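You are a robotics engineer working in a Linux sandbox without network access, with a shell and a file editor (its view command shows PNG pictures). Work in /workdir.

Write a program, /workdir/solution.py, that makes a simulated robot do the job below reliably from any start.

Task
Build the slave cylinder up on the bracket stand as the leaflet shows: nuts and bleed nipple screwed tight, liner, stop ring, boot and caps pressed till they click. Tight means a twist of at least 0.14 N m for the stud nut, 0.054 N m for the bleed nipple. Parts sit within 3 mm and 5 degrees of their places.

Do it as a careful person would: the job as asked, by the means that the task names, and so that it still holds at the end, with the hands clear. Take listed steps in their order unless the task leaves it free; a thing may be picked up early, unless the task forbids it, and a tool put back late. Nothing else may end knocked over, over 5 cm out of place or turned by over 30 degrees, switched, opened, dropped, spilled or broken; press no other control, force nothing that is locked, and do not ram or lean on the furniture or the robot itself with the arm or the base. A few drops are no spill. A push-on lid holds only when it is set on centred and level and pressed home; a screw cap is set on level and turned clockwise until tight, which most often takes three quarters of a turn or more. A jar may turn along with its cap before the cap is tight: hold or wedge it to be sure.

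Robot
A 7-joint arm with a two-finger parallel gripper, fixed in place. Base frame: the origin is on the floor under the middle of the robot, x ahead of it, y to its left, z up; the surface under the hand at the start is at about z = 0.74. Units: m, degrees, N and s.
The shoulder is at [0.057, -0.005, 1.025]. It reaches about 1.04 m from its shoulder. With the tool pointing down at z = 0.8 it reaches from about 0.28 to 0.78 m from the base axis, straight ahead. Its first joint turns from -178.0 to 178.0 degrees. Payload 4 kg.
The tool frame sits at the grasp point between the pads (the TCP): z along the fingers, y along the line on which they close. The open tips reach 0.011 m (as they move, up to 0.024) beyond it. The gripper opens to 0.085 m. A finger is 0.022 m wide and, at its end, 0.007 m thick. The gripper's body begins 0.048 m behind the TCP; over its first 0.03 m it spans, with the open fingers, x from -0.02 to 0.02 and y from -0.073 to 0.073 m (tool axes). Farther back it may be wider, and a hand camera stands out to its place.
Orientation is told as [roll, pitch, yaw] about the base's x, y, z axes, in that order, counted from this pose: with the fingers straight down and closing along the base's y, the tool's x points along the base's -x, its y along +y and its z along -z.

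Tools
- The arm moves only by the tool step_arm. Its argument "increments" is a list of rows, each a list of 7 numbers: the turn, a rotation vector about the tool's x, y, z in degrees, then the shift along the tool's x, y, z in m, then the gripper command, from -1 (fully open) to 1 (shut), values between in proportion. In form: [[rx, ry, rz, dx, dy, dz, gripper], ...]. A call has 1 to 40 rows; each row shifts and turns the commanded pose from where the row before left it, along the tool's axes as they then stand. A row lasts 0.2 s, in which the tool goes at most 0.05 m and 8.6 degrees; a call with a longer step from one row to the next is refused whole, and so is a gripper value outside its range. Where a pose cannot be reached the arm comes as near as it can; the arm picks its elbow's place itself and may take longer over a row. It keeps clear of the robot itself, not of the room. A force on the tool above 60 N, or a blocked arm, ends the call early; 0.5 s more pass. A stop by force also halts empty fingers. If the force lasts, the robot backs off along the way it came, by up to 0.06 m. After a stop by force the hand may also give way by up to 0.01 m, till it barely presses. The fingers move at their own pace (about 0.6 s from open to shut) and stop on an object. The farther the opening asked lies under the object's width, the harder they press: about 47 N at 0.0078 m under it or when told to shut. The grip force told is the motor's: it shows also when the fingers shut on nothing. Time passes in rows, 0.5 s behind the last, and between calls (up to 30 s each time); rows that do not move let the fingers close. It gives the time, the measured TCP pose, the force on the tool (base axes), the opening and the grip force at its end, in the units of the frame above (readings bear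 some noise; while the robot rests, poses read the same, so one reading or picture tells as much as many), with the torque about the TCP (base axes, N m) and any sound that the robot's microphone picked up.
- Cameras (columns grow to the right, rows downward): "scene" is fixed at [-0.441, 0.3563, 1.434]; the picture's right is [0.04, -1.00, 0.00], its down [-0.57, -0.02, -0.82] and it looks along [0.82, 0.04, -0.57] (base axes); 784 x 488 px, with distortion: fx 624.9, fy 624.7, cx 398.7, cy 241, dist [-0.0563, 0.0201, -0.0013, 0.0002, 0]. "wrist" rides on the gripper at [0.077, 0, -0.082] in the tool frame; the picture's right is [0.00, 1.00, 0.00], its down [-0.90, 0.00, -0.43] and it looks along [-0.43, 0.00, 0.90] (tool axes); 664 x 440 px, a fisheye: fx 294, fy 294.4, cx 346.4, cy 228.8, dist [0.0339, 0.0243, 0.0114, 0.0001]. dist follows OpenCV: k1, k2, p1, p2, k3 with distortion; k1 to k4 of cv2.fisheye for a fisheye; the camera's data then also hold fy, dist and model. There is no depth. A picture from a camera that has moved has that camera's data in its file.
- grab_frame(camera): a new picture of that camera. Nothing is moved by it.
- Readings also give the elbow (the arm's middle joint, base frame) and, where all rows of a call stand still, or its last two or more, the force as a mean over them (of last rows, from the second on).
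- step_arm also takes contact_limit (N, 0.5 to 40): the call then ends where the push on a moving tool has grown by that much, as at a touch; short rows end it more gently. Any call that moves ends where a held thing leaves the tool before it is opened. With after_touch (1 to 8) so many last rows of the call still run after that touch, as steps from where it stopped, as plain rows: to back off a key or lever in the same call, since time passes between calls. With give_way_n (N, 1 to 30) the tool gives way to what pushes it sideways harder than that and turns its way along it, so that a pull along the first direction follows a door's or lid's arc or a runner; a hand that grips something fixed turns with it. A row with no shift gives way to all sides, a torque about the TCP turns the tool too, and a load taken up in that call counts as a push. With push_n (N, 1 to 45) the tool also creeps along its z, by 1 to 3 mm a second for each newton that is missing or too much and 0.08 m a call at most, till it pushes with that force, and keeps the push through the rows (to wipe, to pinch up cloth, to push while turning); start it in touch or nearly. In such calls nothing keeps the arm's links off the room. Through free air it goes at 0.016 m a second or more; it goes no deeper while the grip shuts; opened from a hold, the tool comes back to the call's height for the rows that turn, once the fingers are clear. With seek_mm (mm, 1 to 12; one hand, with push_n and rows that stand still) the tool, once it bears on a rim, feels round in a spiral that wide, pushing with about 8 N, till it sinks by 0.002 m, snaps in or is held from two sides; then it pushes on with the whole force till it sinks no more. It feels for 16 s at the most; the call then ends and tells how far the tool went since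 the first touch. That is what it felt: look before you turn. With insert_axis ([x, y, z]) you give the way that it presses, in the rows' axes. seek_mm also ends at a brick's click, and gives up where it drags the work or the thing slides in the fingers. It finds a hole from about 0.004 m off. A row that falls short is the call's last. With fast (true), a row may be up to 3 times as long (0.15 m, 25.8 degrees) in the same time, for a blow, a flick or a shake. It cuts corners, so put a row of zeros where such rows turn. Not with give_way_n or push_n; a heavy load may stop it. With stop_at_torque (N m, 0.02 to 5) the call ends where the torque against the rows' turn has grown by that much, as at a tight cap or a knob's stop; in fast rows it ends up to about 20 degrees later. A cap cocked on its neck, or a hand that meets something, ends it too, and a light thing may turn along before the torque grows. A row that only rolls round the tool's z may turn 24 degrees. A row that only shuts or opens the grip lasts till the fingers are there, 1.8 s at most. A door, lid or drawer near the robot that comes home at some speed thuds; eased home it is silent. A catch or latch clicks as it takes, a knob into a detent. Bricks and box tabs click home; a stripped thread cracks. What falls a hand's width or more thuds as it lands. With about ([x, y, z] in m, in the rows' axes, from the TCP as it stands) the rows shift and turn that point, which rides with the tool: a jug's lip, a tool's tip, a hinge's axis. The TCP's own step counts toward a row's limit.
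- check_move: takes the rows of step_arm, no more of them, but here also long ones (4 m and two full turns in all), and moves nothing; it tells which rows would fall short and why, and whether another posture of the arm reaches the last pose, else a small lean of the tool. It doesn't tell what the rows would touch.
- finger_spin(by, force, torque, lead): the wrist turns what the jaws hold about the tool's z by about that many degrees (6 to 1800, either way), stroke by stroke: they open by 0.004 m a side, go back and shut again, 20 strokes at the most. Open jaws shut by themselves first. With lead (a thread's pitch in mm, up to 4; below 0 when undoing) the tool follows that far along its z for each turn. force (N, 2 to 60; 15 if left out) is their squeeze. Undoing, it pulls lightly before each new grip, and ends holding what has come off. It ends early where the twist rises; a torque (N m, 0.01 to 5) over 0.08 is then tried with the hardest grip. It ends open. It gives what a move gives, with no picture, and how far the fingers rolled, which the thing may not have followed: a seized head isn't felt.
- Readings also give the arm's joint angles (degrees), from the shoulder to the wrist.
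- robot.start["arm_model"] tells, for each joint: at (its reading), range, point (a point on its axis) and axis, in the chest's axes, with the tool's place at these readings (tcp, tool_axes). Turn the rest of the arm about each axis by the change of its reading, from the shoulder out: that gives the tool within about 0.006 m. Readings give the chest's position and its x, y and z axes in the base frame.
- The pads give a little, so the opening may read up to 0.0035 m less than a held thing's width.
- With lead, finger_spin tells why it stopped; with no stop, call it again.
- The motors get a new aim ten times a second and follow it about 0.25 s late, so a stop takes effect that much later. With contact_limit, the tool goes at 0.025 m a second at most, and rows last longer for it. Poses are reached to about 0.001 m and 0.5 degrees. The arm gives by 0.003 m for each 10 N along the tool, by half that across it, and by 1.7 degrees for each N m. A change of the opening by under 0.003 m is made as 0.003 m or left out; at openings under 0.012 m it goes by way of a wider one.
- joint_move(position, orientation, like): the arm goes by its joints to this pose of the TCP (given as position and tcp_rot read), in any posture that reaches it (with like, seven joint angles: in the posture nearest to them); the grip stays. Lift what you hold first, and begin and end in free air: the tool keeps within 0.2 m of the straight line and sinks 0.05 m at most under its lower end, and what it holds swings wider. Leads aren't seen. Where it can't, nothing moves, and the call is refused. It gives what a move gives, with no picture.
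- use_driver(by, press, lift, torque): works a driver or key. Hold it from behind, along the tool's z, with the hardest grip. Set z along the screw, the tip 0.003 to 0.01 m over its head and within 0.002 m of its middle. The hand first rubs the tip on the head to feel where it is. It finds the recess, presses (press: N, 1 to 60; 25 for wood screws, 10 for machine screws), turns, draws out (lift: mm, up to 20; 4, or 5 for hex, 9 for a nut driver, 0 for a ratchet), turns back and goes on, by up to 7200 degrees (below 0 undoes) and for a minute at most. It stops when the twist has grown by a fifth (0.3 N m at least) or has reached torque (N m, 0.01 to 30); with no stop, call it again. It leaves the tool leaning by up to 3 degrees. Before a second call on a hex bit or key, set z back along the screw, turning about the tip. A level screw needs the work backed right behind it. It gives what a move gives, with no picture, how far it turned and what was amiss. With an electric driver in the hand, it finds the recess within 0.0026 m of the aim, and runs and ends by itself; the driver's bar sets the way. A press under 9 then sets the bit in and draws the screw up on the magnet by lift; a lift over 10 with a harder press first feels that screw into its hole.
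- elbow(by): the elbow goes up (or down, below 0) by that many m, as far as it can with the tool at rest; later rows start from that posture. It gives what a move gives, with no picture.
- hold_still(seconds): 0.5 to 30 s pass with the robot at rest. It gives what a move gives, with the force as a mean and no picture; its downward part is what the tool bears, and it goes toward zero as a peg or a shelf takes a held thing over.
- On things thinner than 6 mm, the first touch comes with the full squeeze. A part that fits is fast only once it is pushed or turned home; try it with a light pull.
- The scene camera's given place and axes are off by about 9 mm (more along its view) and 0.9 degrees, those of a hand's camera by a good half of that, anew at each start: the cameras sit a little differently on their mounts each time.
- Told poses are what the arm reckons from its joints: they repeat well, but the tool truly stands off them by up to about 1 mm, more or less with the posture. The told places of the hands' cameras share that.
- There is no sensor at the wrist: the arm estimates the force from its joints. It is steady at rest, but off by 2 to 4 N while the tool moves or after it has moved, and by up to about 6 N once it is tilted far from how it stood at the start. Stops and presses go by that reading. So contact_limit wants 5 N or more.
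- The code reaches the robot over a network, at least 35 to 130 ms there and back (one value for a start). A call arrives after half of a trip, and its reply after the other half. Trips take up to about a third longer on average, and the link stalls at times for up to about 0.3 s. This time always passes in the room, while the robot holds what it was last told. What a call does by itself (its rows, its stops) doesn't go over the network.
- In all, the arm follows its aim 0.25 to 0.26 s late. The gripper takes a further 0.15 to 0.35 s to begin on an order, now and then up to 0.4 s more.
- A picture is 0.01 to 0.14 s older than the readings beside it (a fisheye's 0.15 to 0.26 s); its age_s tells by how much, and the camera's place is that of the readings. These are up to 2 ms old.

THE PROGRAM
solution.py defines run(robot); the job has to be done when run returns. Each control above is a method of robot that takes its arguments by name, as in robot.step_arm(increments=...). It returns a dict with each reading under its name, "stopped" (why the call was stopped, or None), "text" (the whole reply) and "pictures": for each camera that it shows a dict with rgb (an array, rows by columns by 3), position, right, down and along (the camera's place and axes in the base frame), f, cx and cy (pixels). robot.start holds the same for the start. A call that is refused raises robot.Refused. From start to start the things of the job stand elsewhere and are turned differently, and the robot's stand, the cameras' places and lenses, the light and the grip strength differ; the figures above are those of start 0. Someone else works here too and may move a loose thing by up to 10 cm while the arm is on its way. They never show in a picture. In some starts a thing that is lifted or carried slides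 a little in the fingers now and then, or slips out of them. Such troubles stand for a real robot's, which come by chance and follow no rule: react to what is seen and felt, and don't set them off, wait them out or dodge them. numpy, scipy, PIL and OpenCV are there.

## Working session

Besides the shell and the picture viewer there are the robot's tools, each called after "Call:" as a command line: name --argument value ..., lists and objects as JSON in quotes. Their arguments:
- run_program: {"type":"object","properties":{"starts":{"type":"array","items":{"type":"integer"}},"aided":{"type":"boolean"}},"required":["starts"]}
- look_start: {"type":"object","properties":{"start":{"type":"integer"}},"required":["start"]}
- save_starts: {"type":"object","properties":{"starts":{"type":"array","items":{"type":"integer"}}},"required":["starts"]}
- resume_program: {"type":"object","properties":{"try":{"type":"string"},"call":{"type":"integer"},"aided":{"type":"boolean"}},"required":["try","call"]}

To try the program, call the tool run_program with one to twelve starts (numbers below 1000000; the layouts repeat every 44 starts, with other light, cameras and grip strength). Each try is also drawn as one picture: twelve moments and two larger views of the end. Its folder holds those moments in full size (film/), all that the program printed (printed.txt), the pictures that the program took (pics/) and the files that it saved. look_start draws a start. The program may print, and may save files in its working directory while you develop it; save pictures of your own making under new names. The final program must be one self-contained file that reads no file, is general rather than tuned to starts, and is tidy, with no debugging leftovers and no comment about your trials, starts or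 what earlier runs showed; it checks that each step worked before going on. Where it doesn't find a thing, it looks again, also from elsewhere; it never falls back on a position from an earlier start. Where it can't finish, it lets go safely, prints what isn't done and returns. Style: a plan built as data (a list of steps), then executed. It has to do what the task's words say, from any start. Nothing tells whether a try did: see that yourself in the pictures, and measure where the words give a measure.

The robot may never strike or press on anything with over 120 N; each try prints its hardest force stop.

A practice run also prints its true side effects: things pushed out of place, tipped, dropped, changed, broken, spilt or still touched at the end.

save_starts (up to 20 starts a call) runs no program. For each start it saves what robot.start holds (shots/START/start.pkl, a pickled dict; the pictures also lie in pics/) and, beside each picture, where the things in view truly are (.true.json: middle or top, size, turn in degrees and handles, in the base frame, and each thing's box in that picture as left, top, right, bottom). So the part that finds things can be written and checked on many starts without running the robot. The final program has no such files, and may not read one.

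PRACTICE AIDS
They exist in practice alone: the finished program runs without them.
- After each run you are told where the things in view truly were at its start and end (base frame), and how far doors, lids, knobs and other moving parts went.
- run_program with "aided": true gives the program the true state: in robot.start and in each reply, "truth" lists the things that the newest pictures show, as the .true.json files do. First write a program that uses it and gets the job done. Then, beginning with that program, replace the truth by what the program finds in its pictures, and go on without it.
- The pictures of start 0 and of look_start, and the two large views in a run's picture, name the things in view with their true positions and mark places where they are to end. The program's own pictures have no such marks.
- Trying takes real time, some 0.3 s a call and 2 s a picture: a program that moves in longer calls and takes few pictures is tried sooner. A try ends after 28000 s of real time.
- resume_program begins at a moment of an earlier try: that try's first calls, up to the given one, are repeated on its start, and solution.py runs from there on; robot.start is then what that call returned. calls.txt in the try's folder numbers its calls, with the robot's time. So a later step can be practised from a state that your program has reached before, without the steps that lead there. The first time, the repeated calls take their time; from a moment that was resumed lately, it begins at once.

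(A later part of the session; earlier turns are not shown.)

View /workdir/pics/t.png

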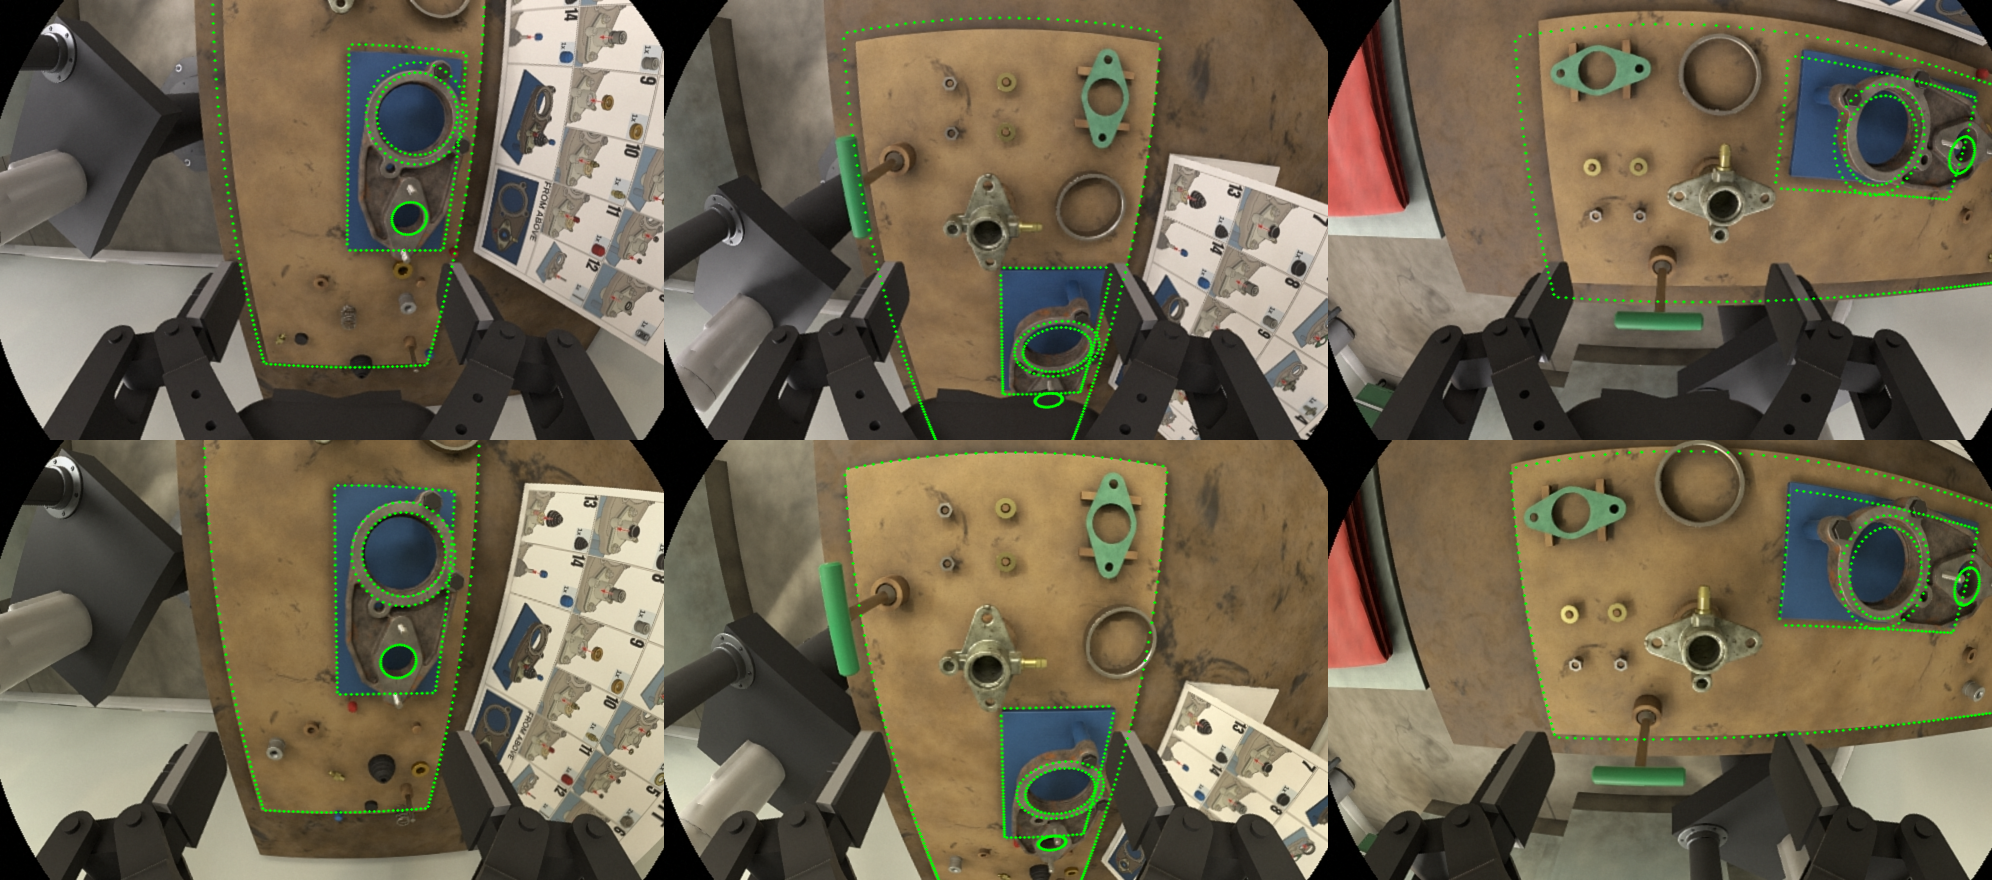

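```bash
cd /workdir; wc -l src/*.py dev/*.py; cat src/a_geom.py src/b_arm.py
```

```text
    94 src/a_geom.py
   135 src/b_arm.py
   185 src/c_view.py
    88 src/d_board.py
    89 src/e_shape.py
   124 src/f_room.py
   103 src/g_find.py
    90 src/h_kinds.py
   202 src/i_cell.py
   123 src/j_grasp.py
   179 src/k_work.py
    55 src/l_plan.py
    43 dev/base.py
    18 dev/cal1.py
    65 dev/cal2.py
    17 dev/cal3.py
    25 dev/cal4.py
    14 dev/d2.py
    24 dev/d3.py
    43 dev/ds.py
    17 dev/ds2.py
    11 dev/e1.py
    17 dev/e10.py
    28 dev/e2.py
    31 dev/e3.py
    27 dev/e4.py
    22 dev/e5.py
    23 dev/e6.py
    14 dev/e7.py
    11 dev/e8.py
    22 dev/e9.py
    56 dev/edge.py
    16 dev/fake.py
    15 dev/g1.py
     5 dev/g2.py
    14 dev/g3.py
     5 dev/g4.py
    30 dev/g5.py
    14 dev/g6.py
    15 dev/g7.py
    22 dev/geo1.py
    23 dev/geo2.py
    14 dev/geo3.py
    66 dev/hook.py
    18 dev/kin.py
    63 dev/lib.py
    17 dev/mont.py
    12 dev/r1.py
    41 dev/rob.py
    10 dev/shapes.py
    55 dev/sopt.py
    11 dev/t_c2.py
    11 dev/t_cal.py
    17 dev/t_col.py
    14 dev/t_dry.py
    14 dev/t_ex.py
    12 dev/t_peak.py
    29 dev/t_plan.py
    13 dev/t_s.py
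     6 dev/t_stand.py
    11 dev/tab.py
     9 dev/v1.py
    29 dev/x.py
  2626 total
"""Builds the slave cylinder up on its bracket stand, in the order of the leaflet.

Lengths are in mm, angles in degrees, places in the robot's base frame unless said otherwise.
The job board's frame has x along the board to the right, y away from the robot and z up.
"""
import functools
import itertools
import math
from dataclasses import dataclass, field

import cv2
import numpy as np
from scipy.spatial.transform import Rotation

X, Y, Z = np.eye(3)


class Trouble(Exception):
    """A step did not go as it should."""


# ---------------------------------------------------------------- geometry

def vec(*values):
    return np.array(values, float)


def norm(v):
    return np.linalg.norm(v, axis=-1)


def unit(v):
    return v / (norm(v)[..., None] + 1e-12)


def angle(a, b):
    return math.degrees(math.acos(np.clip(unit(a) @ unit(b), -1, 1)))


def wrap(degrees, period=360):
    return (degrees + period / 2) % period - period / 2


def turn(rotvec):
    """The rotation matrix of a rotation vector in degrees."""
    return cv2.Rodrigues(np.radians(np.asarray(rotvec, float)))[0]


def heading(degrees):
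    return vec(math.cos(math.radians(degrees)), math.sin(math.radians(degrees)), 0)


def bearing(v):
    return math.degrees(math.atan2(v[1], v[0]))


def axes(z, x):
    """The rotation with this z axis whose x axis is nearest to x."""
    z = unit(z)
    x = unit(x - z * (x @ z))
    return np.column_stack([x, np.cross(z, x), z])


class Pose:
    """A place t and a rotation R; called on points, it takes them out of its own frame."""

    def __init__(self, t=(0, 0, 0), R=np.eye(3)):
        self.t, self.R = np.array(t, float), R
        self.x, self.y, self.z = R.T

    def __call__(self, points):
        return np.asarray(points, float) @ self.R.T + self.t

    def __mul__(self, other):
        return Pose(self(other.t), self.R @ other.R)

    def __add__(self, shift):
        return Pose(self.t + shift, self.R)

    def local(self, points):
        return (points - self.t) @ self.R

    def inverse(self):
        return Pose(-self.t @ self.R, self.R.T)

    def nudged(self, step):
        """Shifted by step[:3] and turned about its own origin by step[3:], both in outer axes."""
        return Pose(self.t + step[:3], turn(step[3:]) @ self.R)

    def turned(self, rotvec, about):
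        R = turn(rotvec)
        return Pose(about + R @ (self.t - about), R @ self.R)


# ---------------------------------------------------------------- arm and hand

SHOULDER = vec(60, 0, 1024.8)
UPPER_ARM, FOREARM, WRIST_TO_TCP = 420.8, 314.3, 309.5
JOINT_LIMITS = vec(172, 122, 172, 141, 172, 114, 172)
FINGERS_DOWN = np.diag([-1., 1, -1])
WIDE = 85.


def tip_reach(gap):
    """How far the finger tips stand beyond the TCP at this opening."""
    return 57.15 * math.sqrt(1 - (gap / 114.3 - .1028) ** 2) - 33.2


def joint_angles(pose, swivel=0.):
    """The joint angles for a tool pose, the elbow that far from its top place; None out of reach."""
    wrist = pose.t - WRIST_TO_TCP * pose.z - SHOULDER
    span = norm(wrist)
    bend = (span ** 2 - UPPER_ARM ** 2 - FOREARM ** 2) / (2 * UPPER_ARM * FOREARM)
    if not -1 < bend < .95:
        return None
    along = wrist / span
    up = turn(along * swivel) @ unit(Z - along * along[2])
    lift = math.acos((UPPER_ARM ** 2 + span ** 2 - FOREARM ** 2) / (2 * UPPER_ARM * span))
    upper = along * math.cos(lift) + up * math.sin(lift)
    side = 1 if upper[:2] @ along[:2] > 0 else -1
    q = [bearing(side * upper), side * angle(upper, Z)]
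    R = turn(Z * q[0]) @ turn(Y * q[1])
    for link in (wrist - UPPER_ARM * upper, pose.z):
        q += [-bearing(link @ R), angle(link @ R, Z)]
        R = R @ turn(-Z * q[-2]) @ turn(Y * q[-1])
    q = vec(*q, -bearing(-pose.x @ R))
    return q if (abs(q) < JOINT_LIMITS).all() else None


def posture(pose):
    """The joint angles for a pose with the elbow as high as the joints allow, or None."""
    for swivel in (0, 15, -15, 30, -30):
        q = joint_angles(pose, swivel)
        if q is not None:
            return q
    return None


def tool_pose(q):
    """The tool pose at these joint angles."""
    R, t = np.eye(3), SHOULDER
    for roll, bend, length in zip(q[0:6:2] * (1, -1, -1), q[1:6:2], (UPPER_ARM, FOREARM, WRIST_TO_TCP)):
        R = R @ turn(Z * roll) @ turn(Y * bend)
        t = t + length * R[:, 2]
    return Pose(t, R @ turn(Z * (180 - q[6])))


def hand_blocks(gap):
    """The hand at this opening, as convex blocks of 8 corners each, in the tool frame."""
    tip, inner = tip_reach(gap), gap / 2

    def block(front, back):
        return vec(*[(x, y, z) for z, x0, x1, y0, y1 in (front, back) for x in (x0, x1) for y in (y0, y1)])

    finger = [block((tip, -11, 11, inner, inner + 7), (tip - 38, -11, 11, inner, inner + 7)),
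              block((tip - 12, -8, 8, inner + 7, inner + 10), (tip - 38, -8, 8, inner + 7, inner + 14)),
              block((tip - 37, -18, 18, inner + 1, inner + 15), (tip - 52, -19, 19, inner - 4, inner + 32)),
              block((tip - 50, -19, 19, inner - 4, inner + 32), (-72, -20, 20, 8, 66 + inner / 6))]
    return finger + [b * (1, -1, 1) for b in finger] + [
        block((-48, -20, 20, -20, 20), (-78, -20, 20, -40, 40)),
        block((-78, -38, 38, -68, 68), (-140, -42, 42, -45, 45)),
        block((-70, 58, 100, -24, 24), (-125, 30, 115, -24, 24)),
        block((-140, -75, 75, -50, 50), (-360, -55, 55, -55, 55))]


def grip_order(gap):
    return float(np.clip(1 - 2 * gap / WIDE, -1, 1))


class Arm:
    """Moves the robot and keeps its last readings, the pose it was sent to and the opening asked."""

    def __init__(self, robot):
        self.robot = robot
        self.read(robot.start)
        self.aim, self.opening = self.pose, self.gap

    def read(self, reply):
        self.reply = reply
        R = Rotation.from_euler('xyz', reply['tcp_rot'], degrees=True).as_matrix() @ FINGERS_DOWN
        self.pose = Pose(vec(*reply['position']) * 1000, R)
        self.joints = vec(*reply['joint angles'])
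        self.force = vec(*reply['ft_force'])
        self.gap, self.squeeze = reply['finger_gap'] * 1000, reply['grasp_force']
        self.stopped, self.heard = reply['stopped'], reply.get('heard') or ''

    def rows(self, start, goal, opening, step=48., degrees=8.4):
        """The rows of a straight move."""
        spin = Rotation.from_matrix(start.R.T @ goal.R).as_rotvec(degrees=True)
        if norm(spin[:2]) < 1e-3 and norm(goal.t - start.t) < 1:
            degrees = 23.9
        count = max(1, math.ceil(max(norm(goal.t - start.t) / step, norm(spin) / degrees)))
        shift = (goal.t - start.t) / count / 1000
        return [[*(spin / count).tolist(), *(shift @ start.R @ turn(spin * k / count)).tolist(), grip_order(opening)]
                for k in range(count)]

    def move(self, *goals, step=48., still=0, **options):
        """Goes through the goals in turn: a pose is a straight move, a number an opening of the jaws."""
        rows, at = [], self.aim
        for goal in goals:
            if isinstance(goal, Pose):
                rows += self.rows(at, goal, self.opening, step)
                at = goal
            else:
                self.opening = goal
                rows += self.rows(at, at, goal)
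        rows += self.rows(at, at, self.opening) * still
        for first in range(0, len(rows), 40):
            self.read(self.robot.step_arm(increments=rows[first:first + 40], **options))
            if self.stopped:
                at = self.pose
                break
        self.aim = at
        return not self.stopped

    def swing(self, goal):
        """Goes to a pose by the joints, which also puts the elbow back on top."""
        q = posture(goal)
        if q is None:
            raise Trouble('a pose is out of reach')
        rpy = Rotation.from_matrix(goal.R @ FINGERS_DOWN).as_euler('xyz', degrees=True)
        self.read(self.robot.joint_move(position=(goal.t / 1000).tolist(), orientation=rpy.tolist(), like=q.tolist()))
        self.aim = self.pose if self.stopped else goal
        return not self.stopped

    def picture(self):
        return self.robot.grab_frame(camera='wrist')['pictures']['wrist']
```

```bash
cd /workdir; cat src/c_view.py src/d_board.py
```

```text
# ---------------------------------------------------------------- pictures

class View:
    """A picture of the hand's fisheye camera; mount corrects the camera's told place."""

    def __init__(self, picture, tool, gap, mount):
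        self.rgb = np.asarray(picture['rgb'], np.float32)
        self.focal, self.centre = vec(picture['f'], picture['fy']), vec(picture['cx'], picture['cy'])
        self.bend = np.r_[picture['dist'][::-1], 1]
        u, _, vt = np.linalg.svd(vec(picture['right'], picture['down'], picture['along']).T)
        self.told = Pose(vec(*picture['position']) * 1000, u @ vt)
        self.tool, self.gap = tool, gap
        self.board, self.wood = None, 0
        self.remount(mount)

    def remount(self, mount):
        self.pose = self.told * mount
        hand = np.zeros(self.rgb.shape[:2], np.uint8)
        for block in hand_blocks(self.gap)[:-2]:
            cv2.fillConvexPoly(hand, cv2.convexHull(self.project(self.tool(block)).round().astype(np.int32)), 1)
        rows, columns = np.indices(hand.shape)
        hand[np.hypot(columns - self.centre[0], rows - self.centre[1]) > 1.15 * self.focal[0]] = 1
        hand[[0, -1]] = hand[:, [0, -1]] = 1
        self.free = cv2.dilate(hand, np.ones((5, 5))) == 0

    def project(self, points, pose=None):
        seen = (pose or self.pose).local(points)
        radius = np.hypot(seen[..., 0], seen[..., 1]) + 1e-9
        off_axis = np.minimum(np.arctan2(radius, seen[..., 2]), 1.7)
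        scale = off_axis * np.polyval(self.bend, off_axis ** 2) / radius
        return seen[..., :2] * scale[..., None] * self.focal + self.centre

    def ray(self, pixels):
        flat = (pixels - self.centre) / self.focal
        radius = off_axis = norm(flat)
        for _ in range(10):
            off_axis = radius / np.polyval(self.bend, off_axis ** 2)
        seen = np.concatenate([unit(flat) * np.sin(off_axis)[..., None], np.cos(off_axis)[..., None]], -1)
        return seen @ self.pose.R.T

    def on_level(self, pixels, height):
        ray = self.ray(pixels)
        return self.pose.t + ray * ((height - self.pose.t[2]) / np.minimum(ray[..., 2], -.05))[..., None]

    def shows(self, pixels):
        index = np.clip(pixels.round(), 0, vec(*self.free.shape[::-1]) - 1).astype(int)
        return self.free[index[..., 1], index[..., 0]]

    def sees(self, points):
        """Which of these places are in the picture and hidden neither by the hand nor by the board."""
        seen = self.shows(self.project(points))
        if self.board:
            local, eye = self.board.local(points), self.board.local(self.pose.t)
            x, y, _ = np.moveaxis(local + (eye - local) * (local[..., 2:] / (local[..., 2:] - eye[2])), -1, 0)
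            seen &= (local[..., 2] > -1) | (x < BOARD[0]) | (x > BOARD[1]) | (y < BOARD[2]) | (y > BOARD[3])
        return seen

    @property
    def tones(self):
        """Redness, blueness and brightness as logarithms, counted from the colour of the board."""
        red, green, blue = np.log(cv2.GaussianBlur(self.rgb, (0, 0), .8) + 3).transpose(2, 0, 1)
        return np.dstack([red - green, blue - green, green]) - np.float32(self.wood)

    def evidence(self):
        """For eight directions, how strongly each pixel speaks for or against an edge there, in hundredths."""
        smooth = cv2.GaussianBlur(np.sqrt(self.rgb + 12), (0, 0), .7)
        gx, gy = cv2.Sobel(smooth, -1, 1, 0), cv2.Sobel(smooth, -1, 0, 1)
        xx, yy, xy = (cv2.GaussianBlur((a * b).sum(2), (0, 0), .6) for a, b in ((gx, gx), (gy, gy), (gx, gy)))
        across, strength = np.arctan2(2 * xy, xx - yy) / 2, np.sqrt(np.hypot(xx - yy, 2 * xy))
        pixels, step = np.dstack(np.indices(xx.shape)[::-1]), np.dstack([np.cos(across), np.sin(across)])
        crest = strength >= np.maximum(self.sample(pixels + step, strength), self.sample(pixels - step, strength))
        value = crest * np.clip(np.log(strength / np.median(strength[self.free]) / 1.4 + 1e-6), 0, 1.7)
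        maps = (value * (abs(wrap(np.degrees(across) - 22.5 * k, 180)) < 22) for k in range(8))
        cross = cv2.getStructuringElement(cv2.MORPH_CROSS, (3, 3))
        return np.array([np.maximum(100 * m, 85 * cv2.dilate(m, cross)) - 50 for m in maps], np.int8)

    def support(self, points, tangents, shifts=np.zeros((1, 3))):
        """The summed evidence for these edges after each of the shifts, and the number of edge points in sight."""
        seen = self.sees(points)
        if not seen.any():
            return np.zeros(len(shifts)), 0
        points, tangents = points[seen], tangents[seen]
        pixels, middle = self.project(points), points.mean(0)
        along = self.project(points + .1 * tangents) - pixels
        direction = np.round(np.arctan2(along[:, 0], -along[:, 1]) * 8 / np.pi).astype(int) % 8
        moved = (pixels + (self.project(middle + shifts) - self.project(middle))[:, None]).round().astype(int)
        _, height, width = self.evidence.shape
        values = self.evidence.take((direction * height + moved[..., 1]) * width + moved[..., 0], mode='clip')
        return values.sum(1) / 100, len(points)

    def sample(self, pixels, image=None):
        """The picture's values at a two-dimensional array of pixel places."""
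        image = self.rgb if image is None else image
        return cv2.remap(image, pixels.astype(np.float32), None, cv2.INTER_CUBIC, borderMode=cv2.BORDER_REPLICATE)

    def across(self, points, tangents, reach):
        """Colour profiles across model edges, in half pixels out to reach on both sides."""
        pixels = self.project(points)
        along = unit(self.project(points + .1 * tangents) - pixels)
        normals = along[:, ::-1] * (1, -1)
        line = pixels[:, None] + normals[:, None] * np.arange(-reach, reach + .1, .5)[:, None]
        return pixels, normals, sum(self.sample(line + k * along[:, None]) for k in (-1, 0, 1)) / 3

    def edges(self, points, tangents, reach):
        """Finds the picture's edges near model edge points: which were found, where, and their normals."""
        pixels, normals, profiles = self.across(points, tangents, reach + 1)
        slope = norm(profiles[:, 2:] - profiles[:, :-2])
        offsets = np.arange(-reach - .5, reach + .6, .5)
        best = (slope * np.exp(-.5 * (offsets / reach) ** 2))[:, 1:-1].argmax(1) + 1
        before, peak, after = (slope[np.arange(len(best)), best + k] for k in (-1, 0, 1))
        offset = offsets[best] + .25 * (before - after) / np.minimum(before - 2 * peak + after, -1e-6)
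        found = (peak >= before) & (peak >= after) & (peak > 4) & self.sees(points)
        return found, (pixels + normals * offset[:, None])[found], normals[found]


def circle(centre, radius, count=40):
    """Points and tangents of a level circle."""
    a = np.arange(count) * 2 * np.pi / count
    return centre + radius * np.c_[np.cos(a), np.sin(a), 0 * a], np.c_[-np.sin(a), np.cos(a), 0 * a]


def line(start, end, count):
    share = (np.arange(count)[:, None] + .5) / count
    return start + share * (end - start), np.tile(unit(end - start), (count, 1))


def joined(edges):
    return tuple(np.vstack(column) for column in zip(*edges))


def slab_edges(x0, x1, y0, y1, top, foot, eye, count):
    """The outline of a flat box: the foot of the sides that face the eye, the top of the others."""
    corners = vec((x0, y0, 0), (x1, y0, 0), (x1, y1, 0), (x0, y1, 0))
    facing = (eye[1] < y0, eye[0] > x1, eye[1] > y1, eye[0] < x0)
    return [line(corners[k] + Z * level, corners[(k + 1) % 4] + Z * level, count // (1 + k % 2))
            for k, level in enumerate(np.where(facing, foot, top))]


def solve(residuals, size, scale, spread):
    """One robust Gauss-Newton step; spread is how far each unknown may be expected to move."""
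    base = residuals(np.zeros(size))
    slopes = np.array([(residuals(.01 * e) - base) / .01 for e in np.eye(size)]).T
    step = np.zeros(size)
    for _ in range(10):
        weights = 1 / (1 + ((base + slopes @ step) / scale) ** 2)
        step = -np.linalg.solve(slopes.T @ (slopes * weights[:, None]) + np.diag(1 / spread ** 2),
                                slopes.T @ (weights * base))
    return step


def fit_pose(views, outline, pose, freedom, reaches=(4, 2, 2)):
    """Moves a pose along the rows of freedom(pose) till outline(eye), in its frame, lies on the pictures' edges."""
    for reach in reaches:
        ways, matches = freedom(pose), []
        for view in views:
            points, tangents = outline(pose.local(view.pose.t))
            found, pixels, normals = view.edges(pose(points), tangents @ pose.R.T, reach)
            matches.append((view, points[found], pixels, normals))

        def residuals(step):
            moved = pose.nudged(step @ ways)
            return np.concatenate([((v.project(moved(p)) - px) * n).sum(1) for v, p, px, n in matches])

        pose = pose.nudged(solve(residuals, len(ways), reach / 5, np.full(len(ways), 3.)) @ ways)
    return pose


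def match(views, outline, pose):
    """The share of the outline in view that has an edge of the pictures within a pixel."""
    hits = total = 0
    for view in views:
        points, tangents = outline(pose.local(view.pose.t))
        pixels = view.project(pose(points))
        found, edge, _ = view.edges(pose(points), tangents @ pose.R.T, 3)
        hits += (norm(edge - pixels[found]) < .9).sum()
        total += view.shows(pixels).sum()
    return hits / max(total, 15)


def moves(*which):
    """A freedom of so many of: shifts along x, y, z (0, 1, 2) and turns about them (3, 4, 5)."""
    return lambda pose: np.eye(6)[list(which)]


# ---------------------------------------------------------------- board and stand

BOARD_LEVEL, BOARD_THICKNESS = 752., 12.
BOARD = (-369.8, 429., -225., 94.3)
STAND_BASE, STAND_BASE_TOP, BRACKET_TOP = (-99.1, 158.8, -70.8, 63.9), 10.8, 68.2
BIG_BORE, SMALL_BORE = vec(-25.4, -3.4, BRACKET_TOP), vec(85.6, -3.4, BRACKET_TOP)
STUDS, STUD_TOP = (42., -38.), 90.


def board_edges(eye):
    return joined(slab_edges(*BOARD, 0, 0, eye, 70))


def base_edges(eye):
    return joined(slab_edges(*STAND_BASE, STAND_BASE_TOP, 0, eye, 36))


def stand_edges(eye):
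    return joined([base_edges(eye), circle(BIG_BORE, 40.55, 48), circle(BIG_BORE, 50.4, 48),
                   circle(SMALL_BORE, 19.4, 48)])


def grid(box, pixel):
    x, y = np.meshgrid(np.arange(box[0], box[1], pixel), np.arange(box[2], box[3], pixel))
    return np.dstack([x, y, 0. * x])


def plan_view(view, image, places):
    """An image of the view, read at a grid of places; 0 where they are hidden."""
    pixels = view.project(places)
    shown = view.shows(pixels)
    return (view.sample(pixels, image).T * shown.T).T, shown


def locate_stand(view):
    """The rough pose of the stand from its blue base, and the share of that base which shows blue."""
    red, green, blue = cv2.GaussianBlur(view.rgb, (0, 0), 1).transpose(2, 0, 1) + 4
    is_blue = ((blue > 1.28 * red) & (blue > 1.08 * green)).astype(np.float32)
    x0, x1, y0, y1 = STAND_BASE
    size, best = (round((x1 - x0) / 3), round((y1 - y0) / 3)), (-1, None)
    for yaw in range(0, 180, 3):
        frame = Pose((*view.pose.t[:2], BOARD_LEVEL + STAND_BASE_TOP), turn(Z * yaw))
        seen, _ = plan_view(view, is_blue, frame(grid((-600, 600, -600, 600), 3)))
        inside, around = (cv2.boxFilter(seen, -1, (size[0] + k, size[1] + k), normalize=False) for k in (0, 12))
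        score = inside / (size[0] * size[1]) - (around - inside) / (12 * (size[0] + size[1] + 12))
        row, column = np.unravel_index(score.argmax(), score.shape)
        if score.max() > best[0]:
            best = score.max(), Pose(frame((3 * column - 600, 3 * row - 600, -STAND_BASE_TOP)), frame.R)
    share, middle = best
    if middle.y[:2] @ middle.t[:2] < 0:
        middle = middle * Pose(R=turn(Z * 180))
    return middle * Pose((-(x0 + x1) / 2, -(y0 + y1) / 2, 0)), share


def wood_colour(views, board):
    readings = [plan_view(view, view.tones + view.wood, board(grid(BOARD, 8))) for view in views]
    return np.median(np.vstack([tones[shown] for tones, shown in readings]), 0)


def calibrate(views, mount, board, stand):
    """Fits the camera's mount together with the poses of board and stand to the edges in all views."""
    def varied(step):
        flat = vec(0, 0, step[12], 0, 0, 0)
        return (mount * Pose(step[:3], turn(step[3:6] / 4)),
                board.nudged(flat + vec(*step[6:8], 0, 0, 0, step[8] / 4)),
                stand.nudged(flat + vec(*step[9:11], 0, 0, 0, step[11] / 4)))

    for reach in (9, 6, 4, 3, 2, 2):
        matches = []
        for (number, view), (body, outline) in itertools.product(enumerate(views), ((1, board_edges), (2, stand_edges))):
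            pose = (mount, board, stand)[body]
            points, tangents = outline(pose.local(view.pose.t))
            found, pixels, normals = view.edges(pose(points), tangents @ pose.R.T, reach)
            matches.append((number, body, points[found], pixels, normals))

        def residuals(step):
            poses = varied(step)
            eyes = [view.told * poses[0] + slip for view, slip in zip(views, step[13:].reshape(-1, 3))]
            return np.concatenate([((views[k].project(poses[body](p), eyes[k]) - px) * n).sum(1)
                                   for k, body, p, px, n in matches])

        spread = np.r_[np.full(12, 10.), 1, np.full(3 * len(views), .15)]
        mount, board, stand = varied(solve(residuals, len(spread), reach / 6, spread))
        for view in views:
            view.remount(mount)
    return mount, board, stand
```

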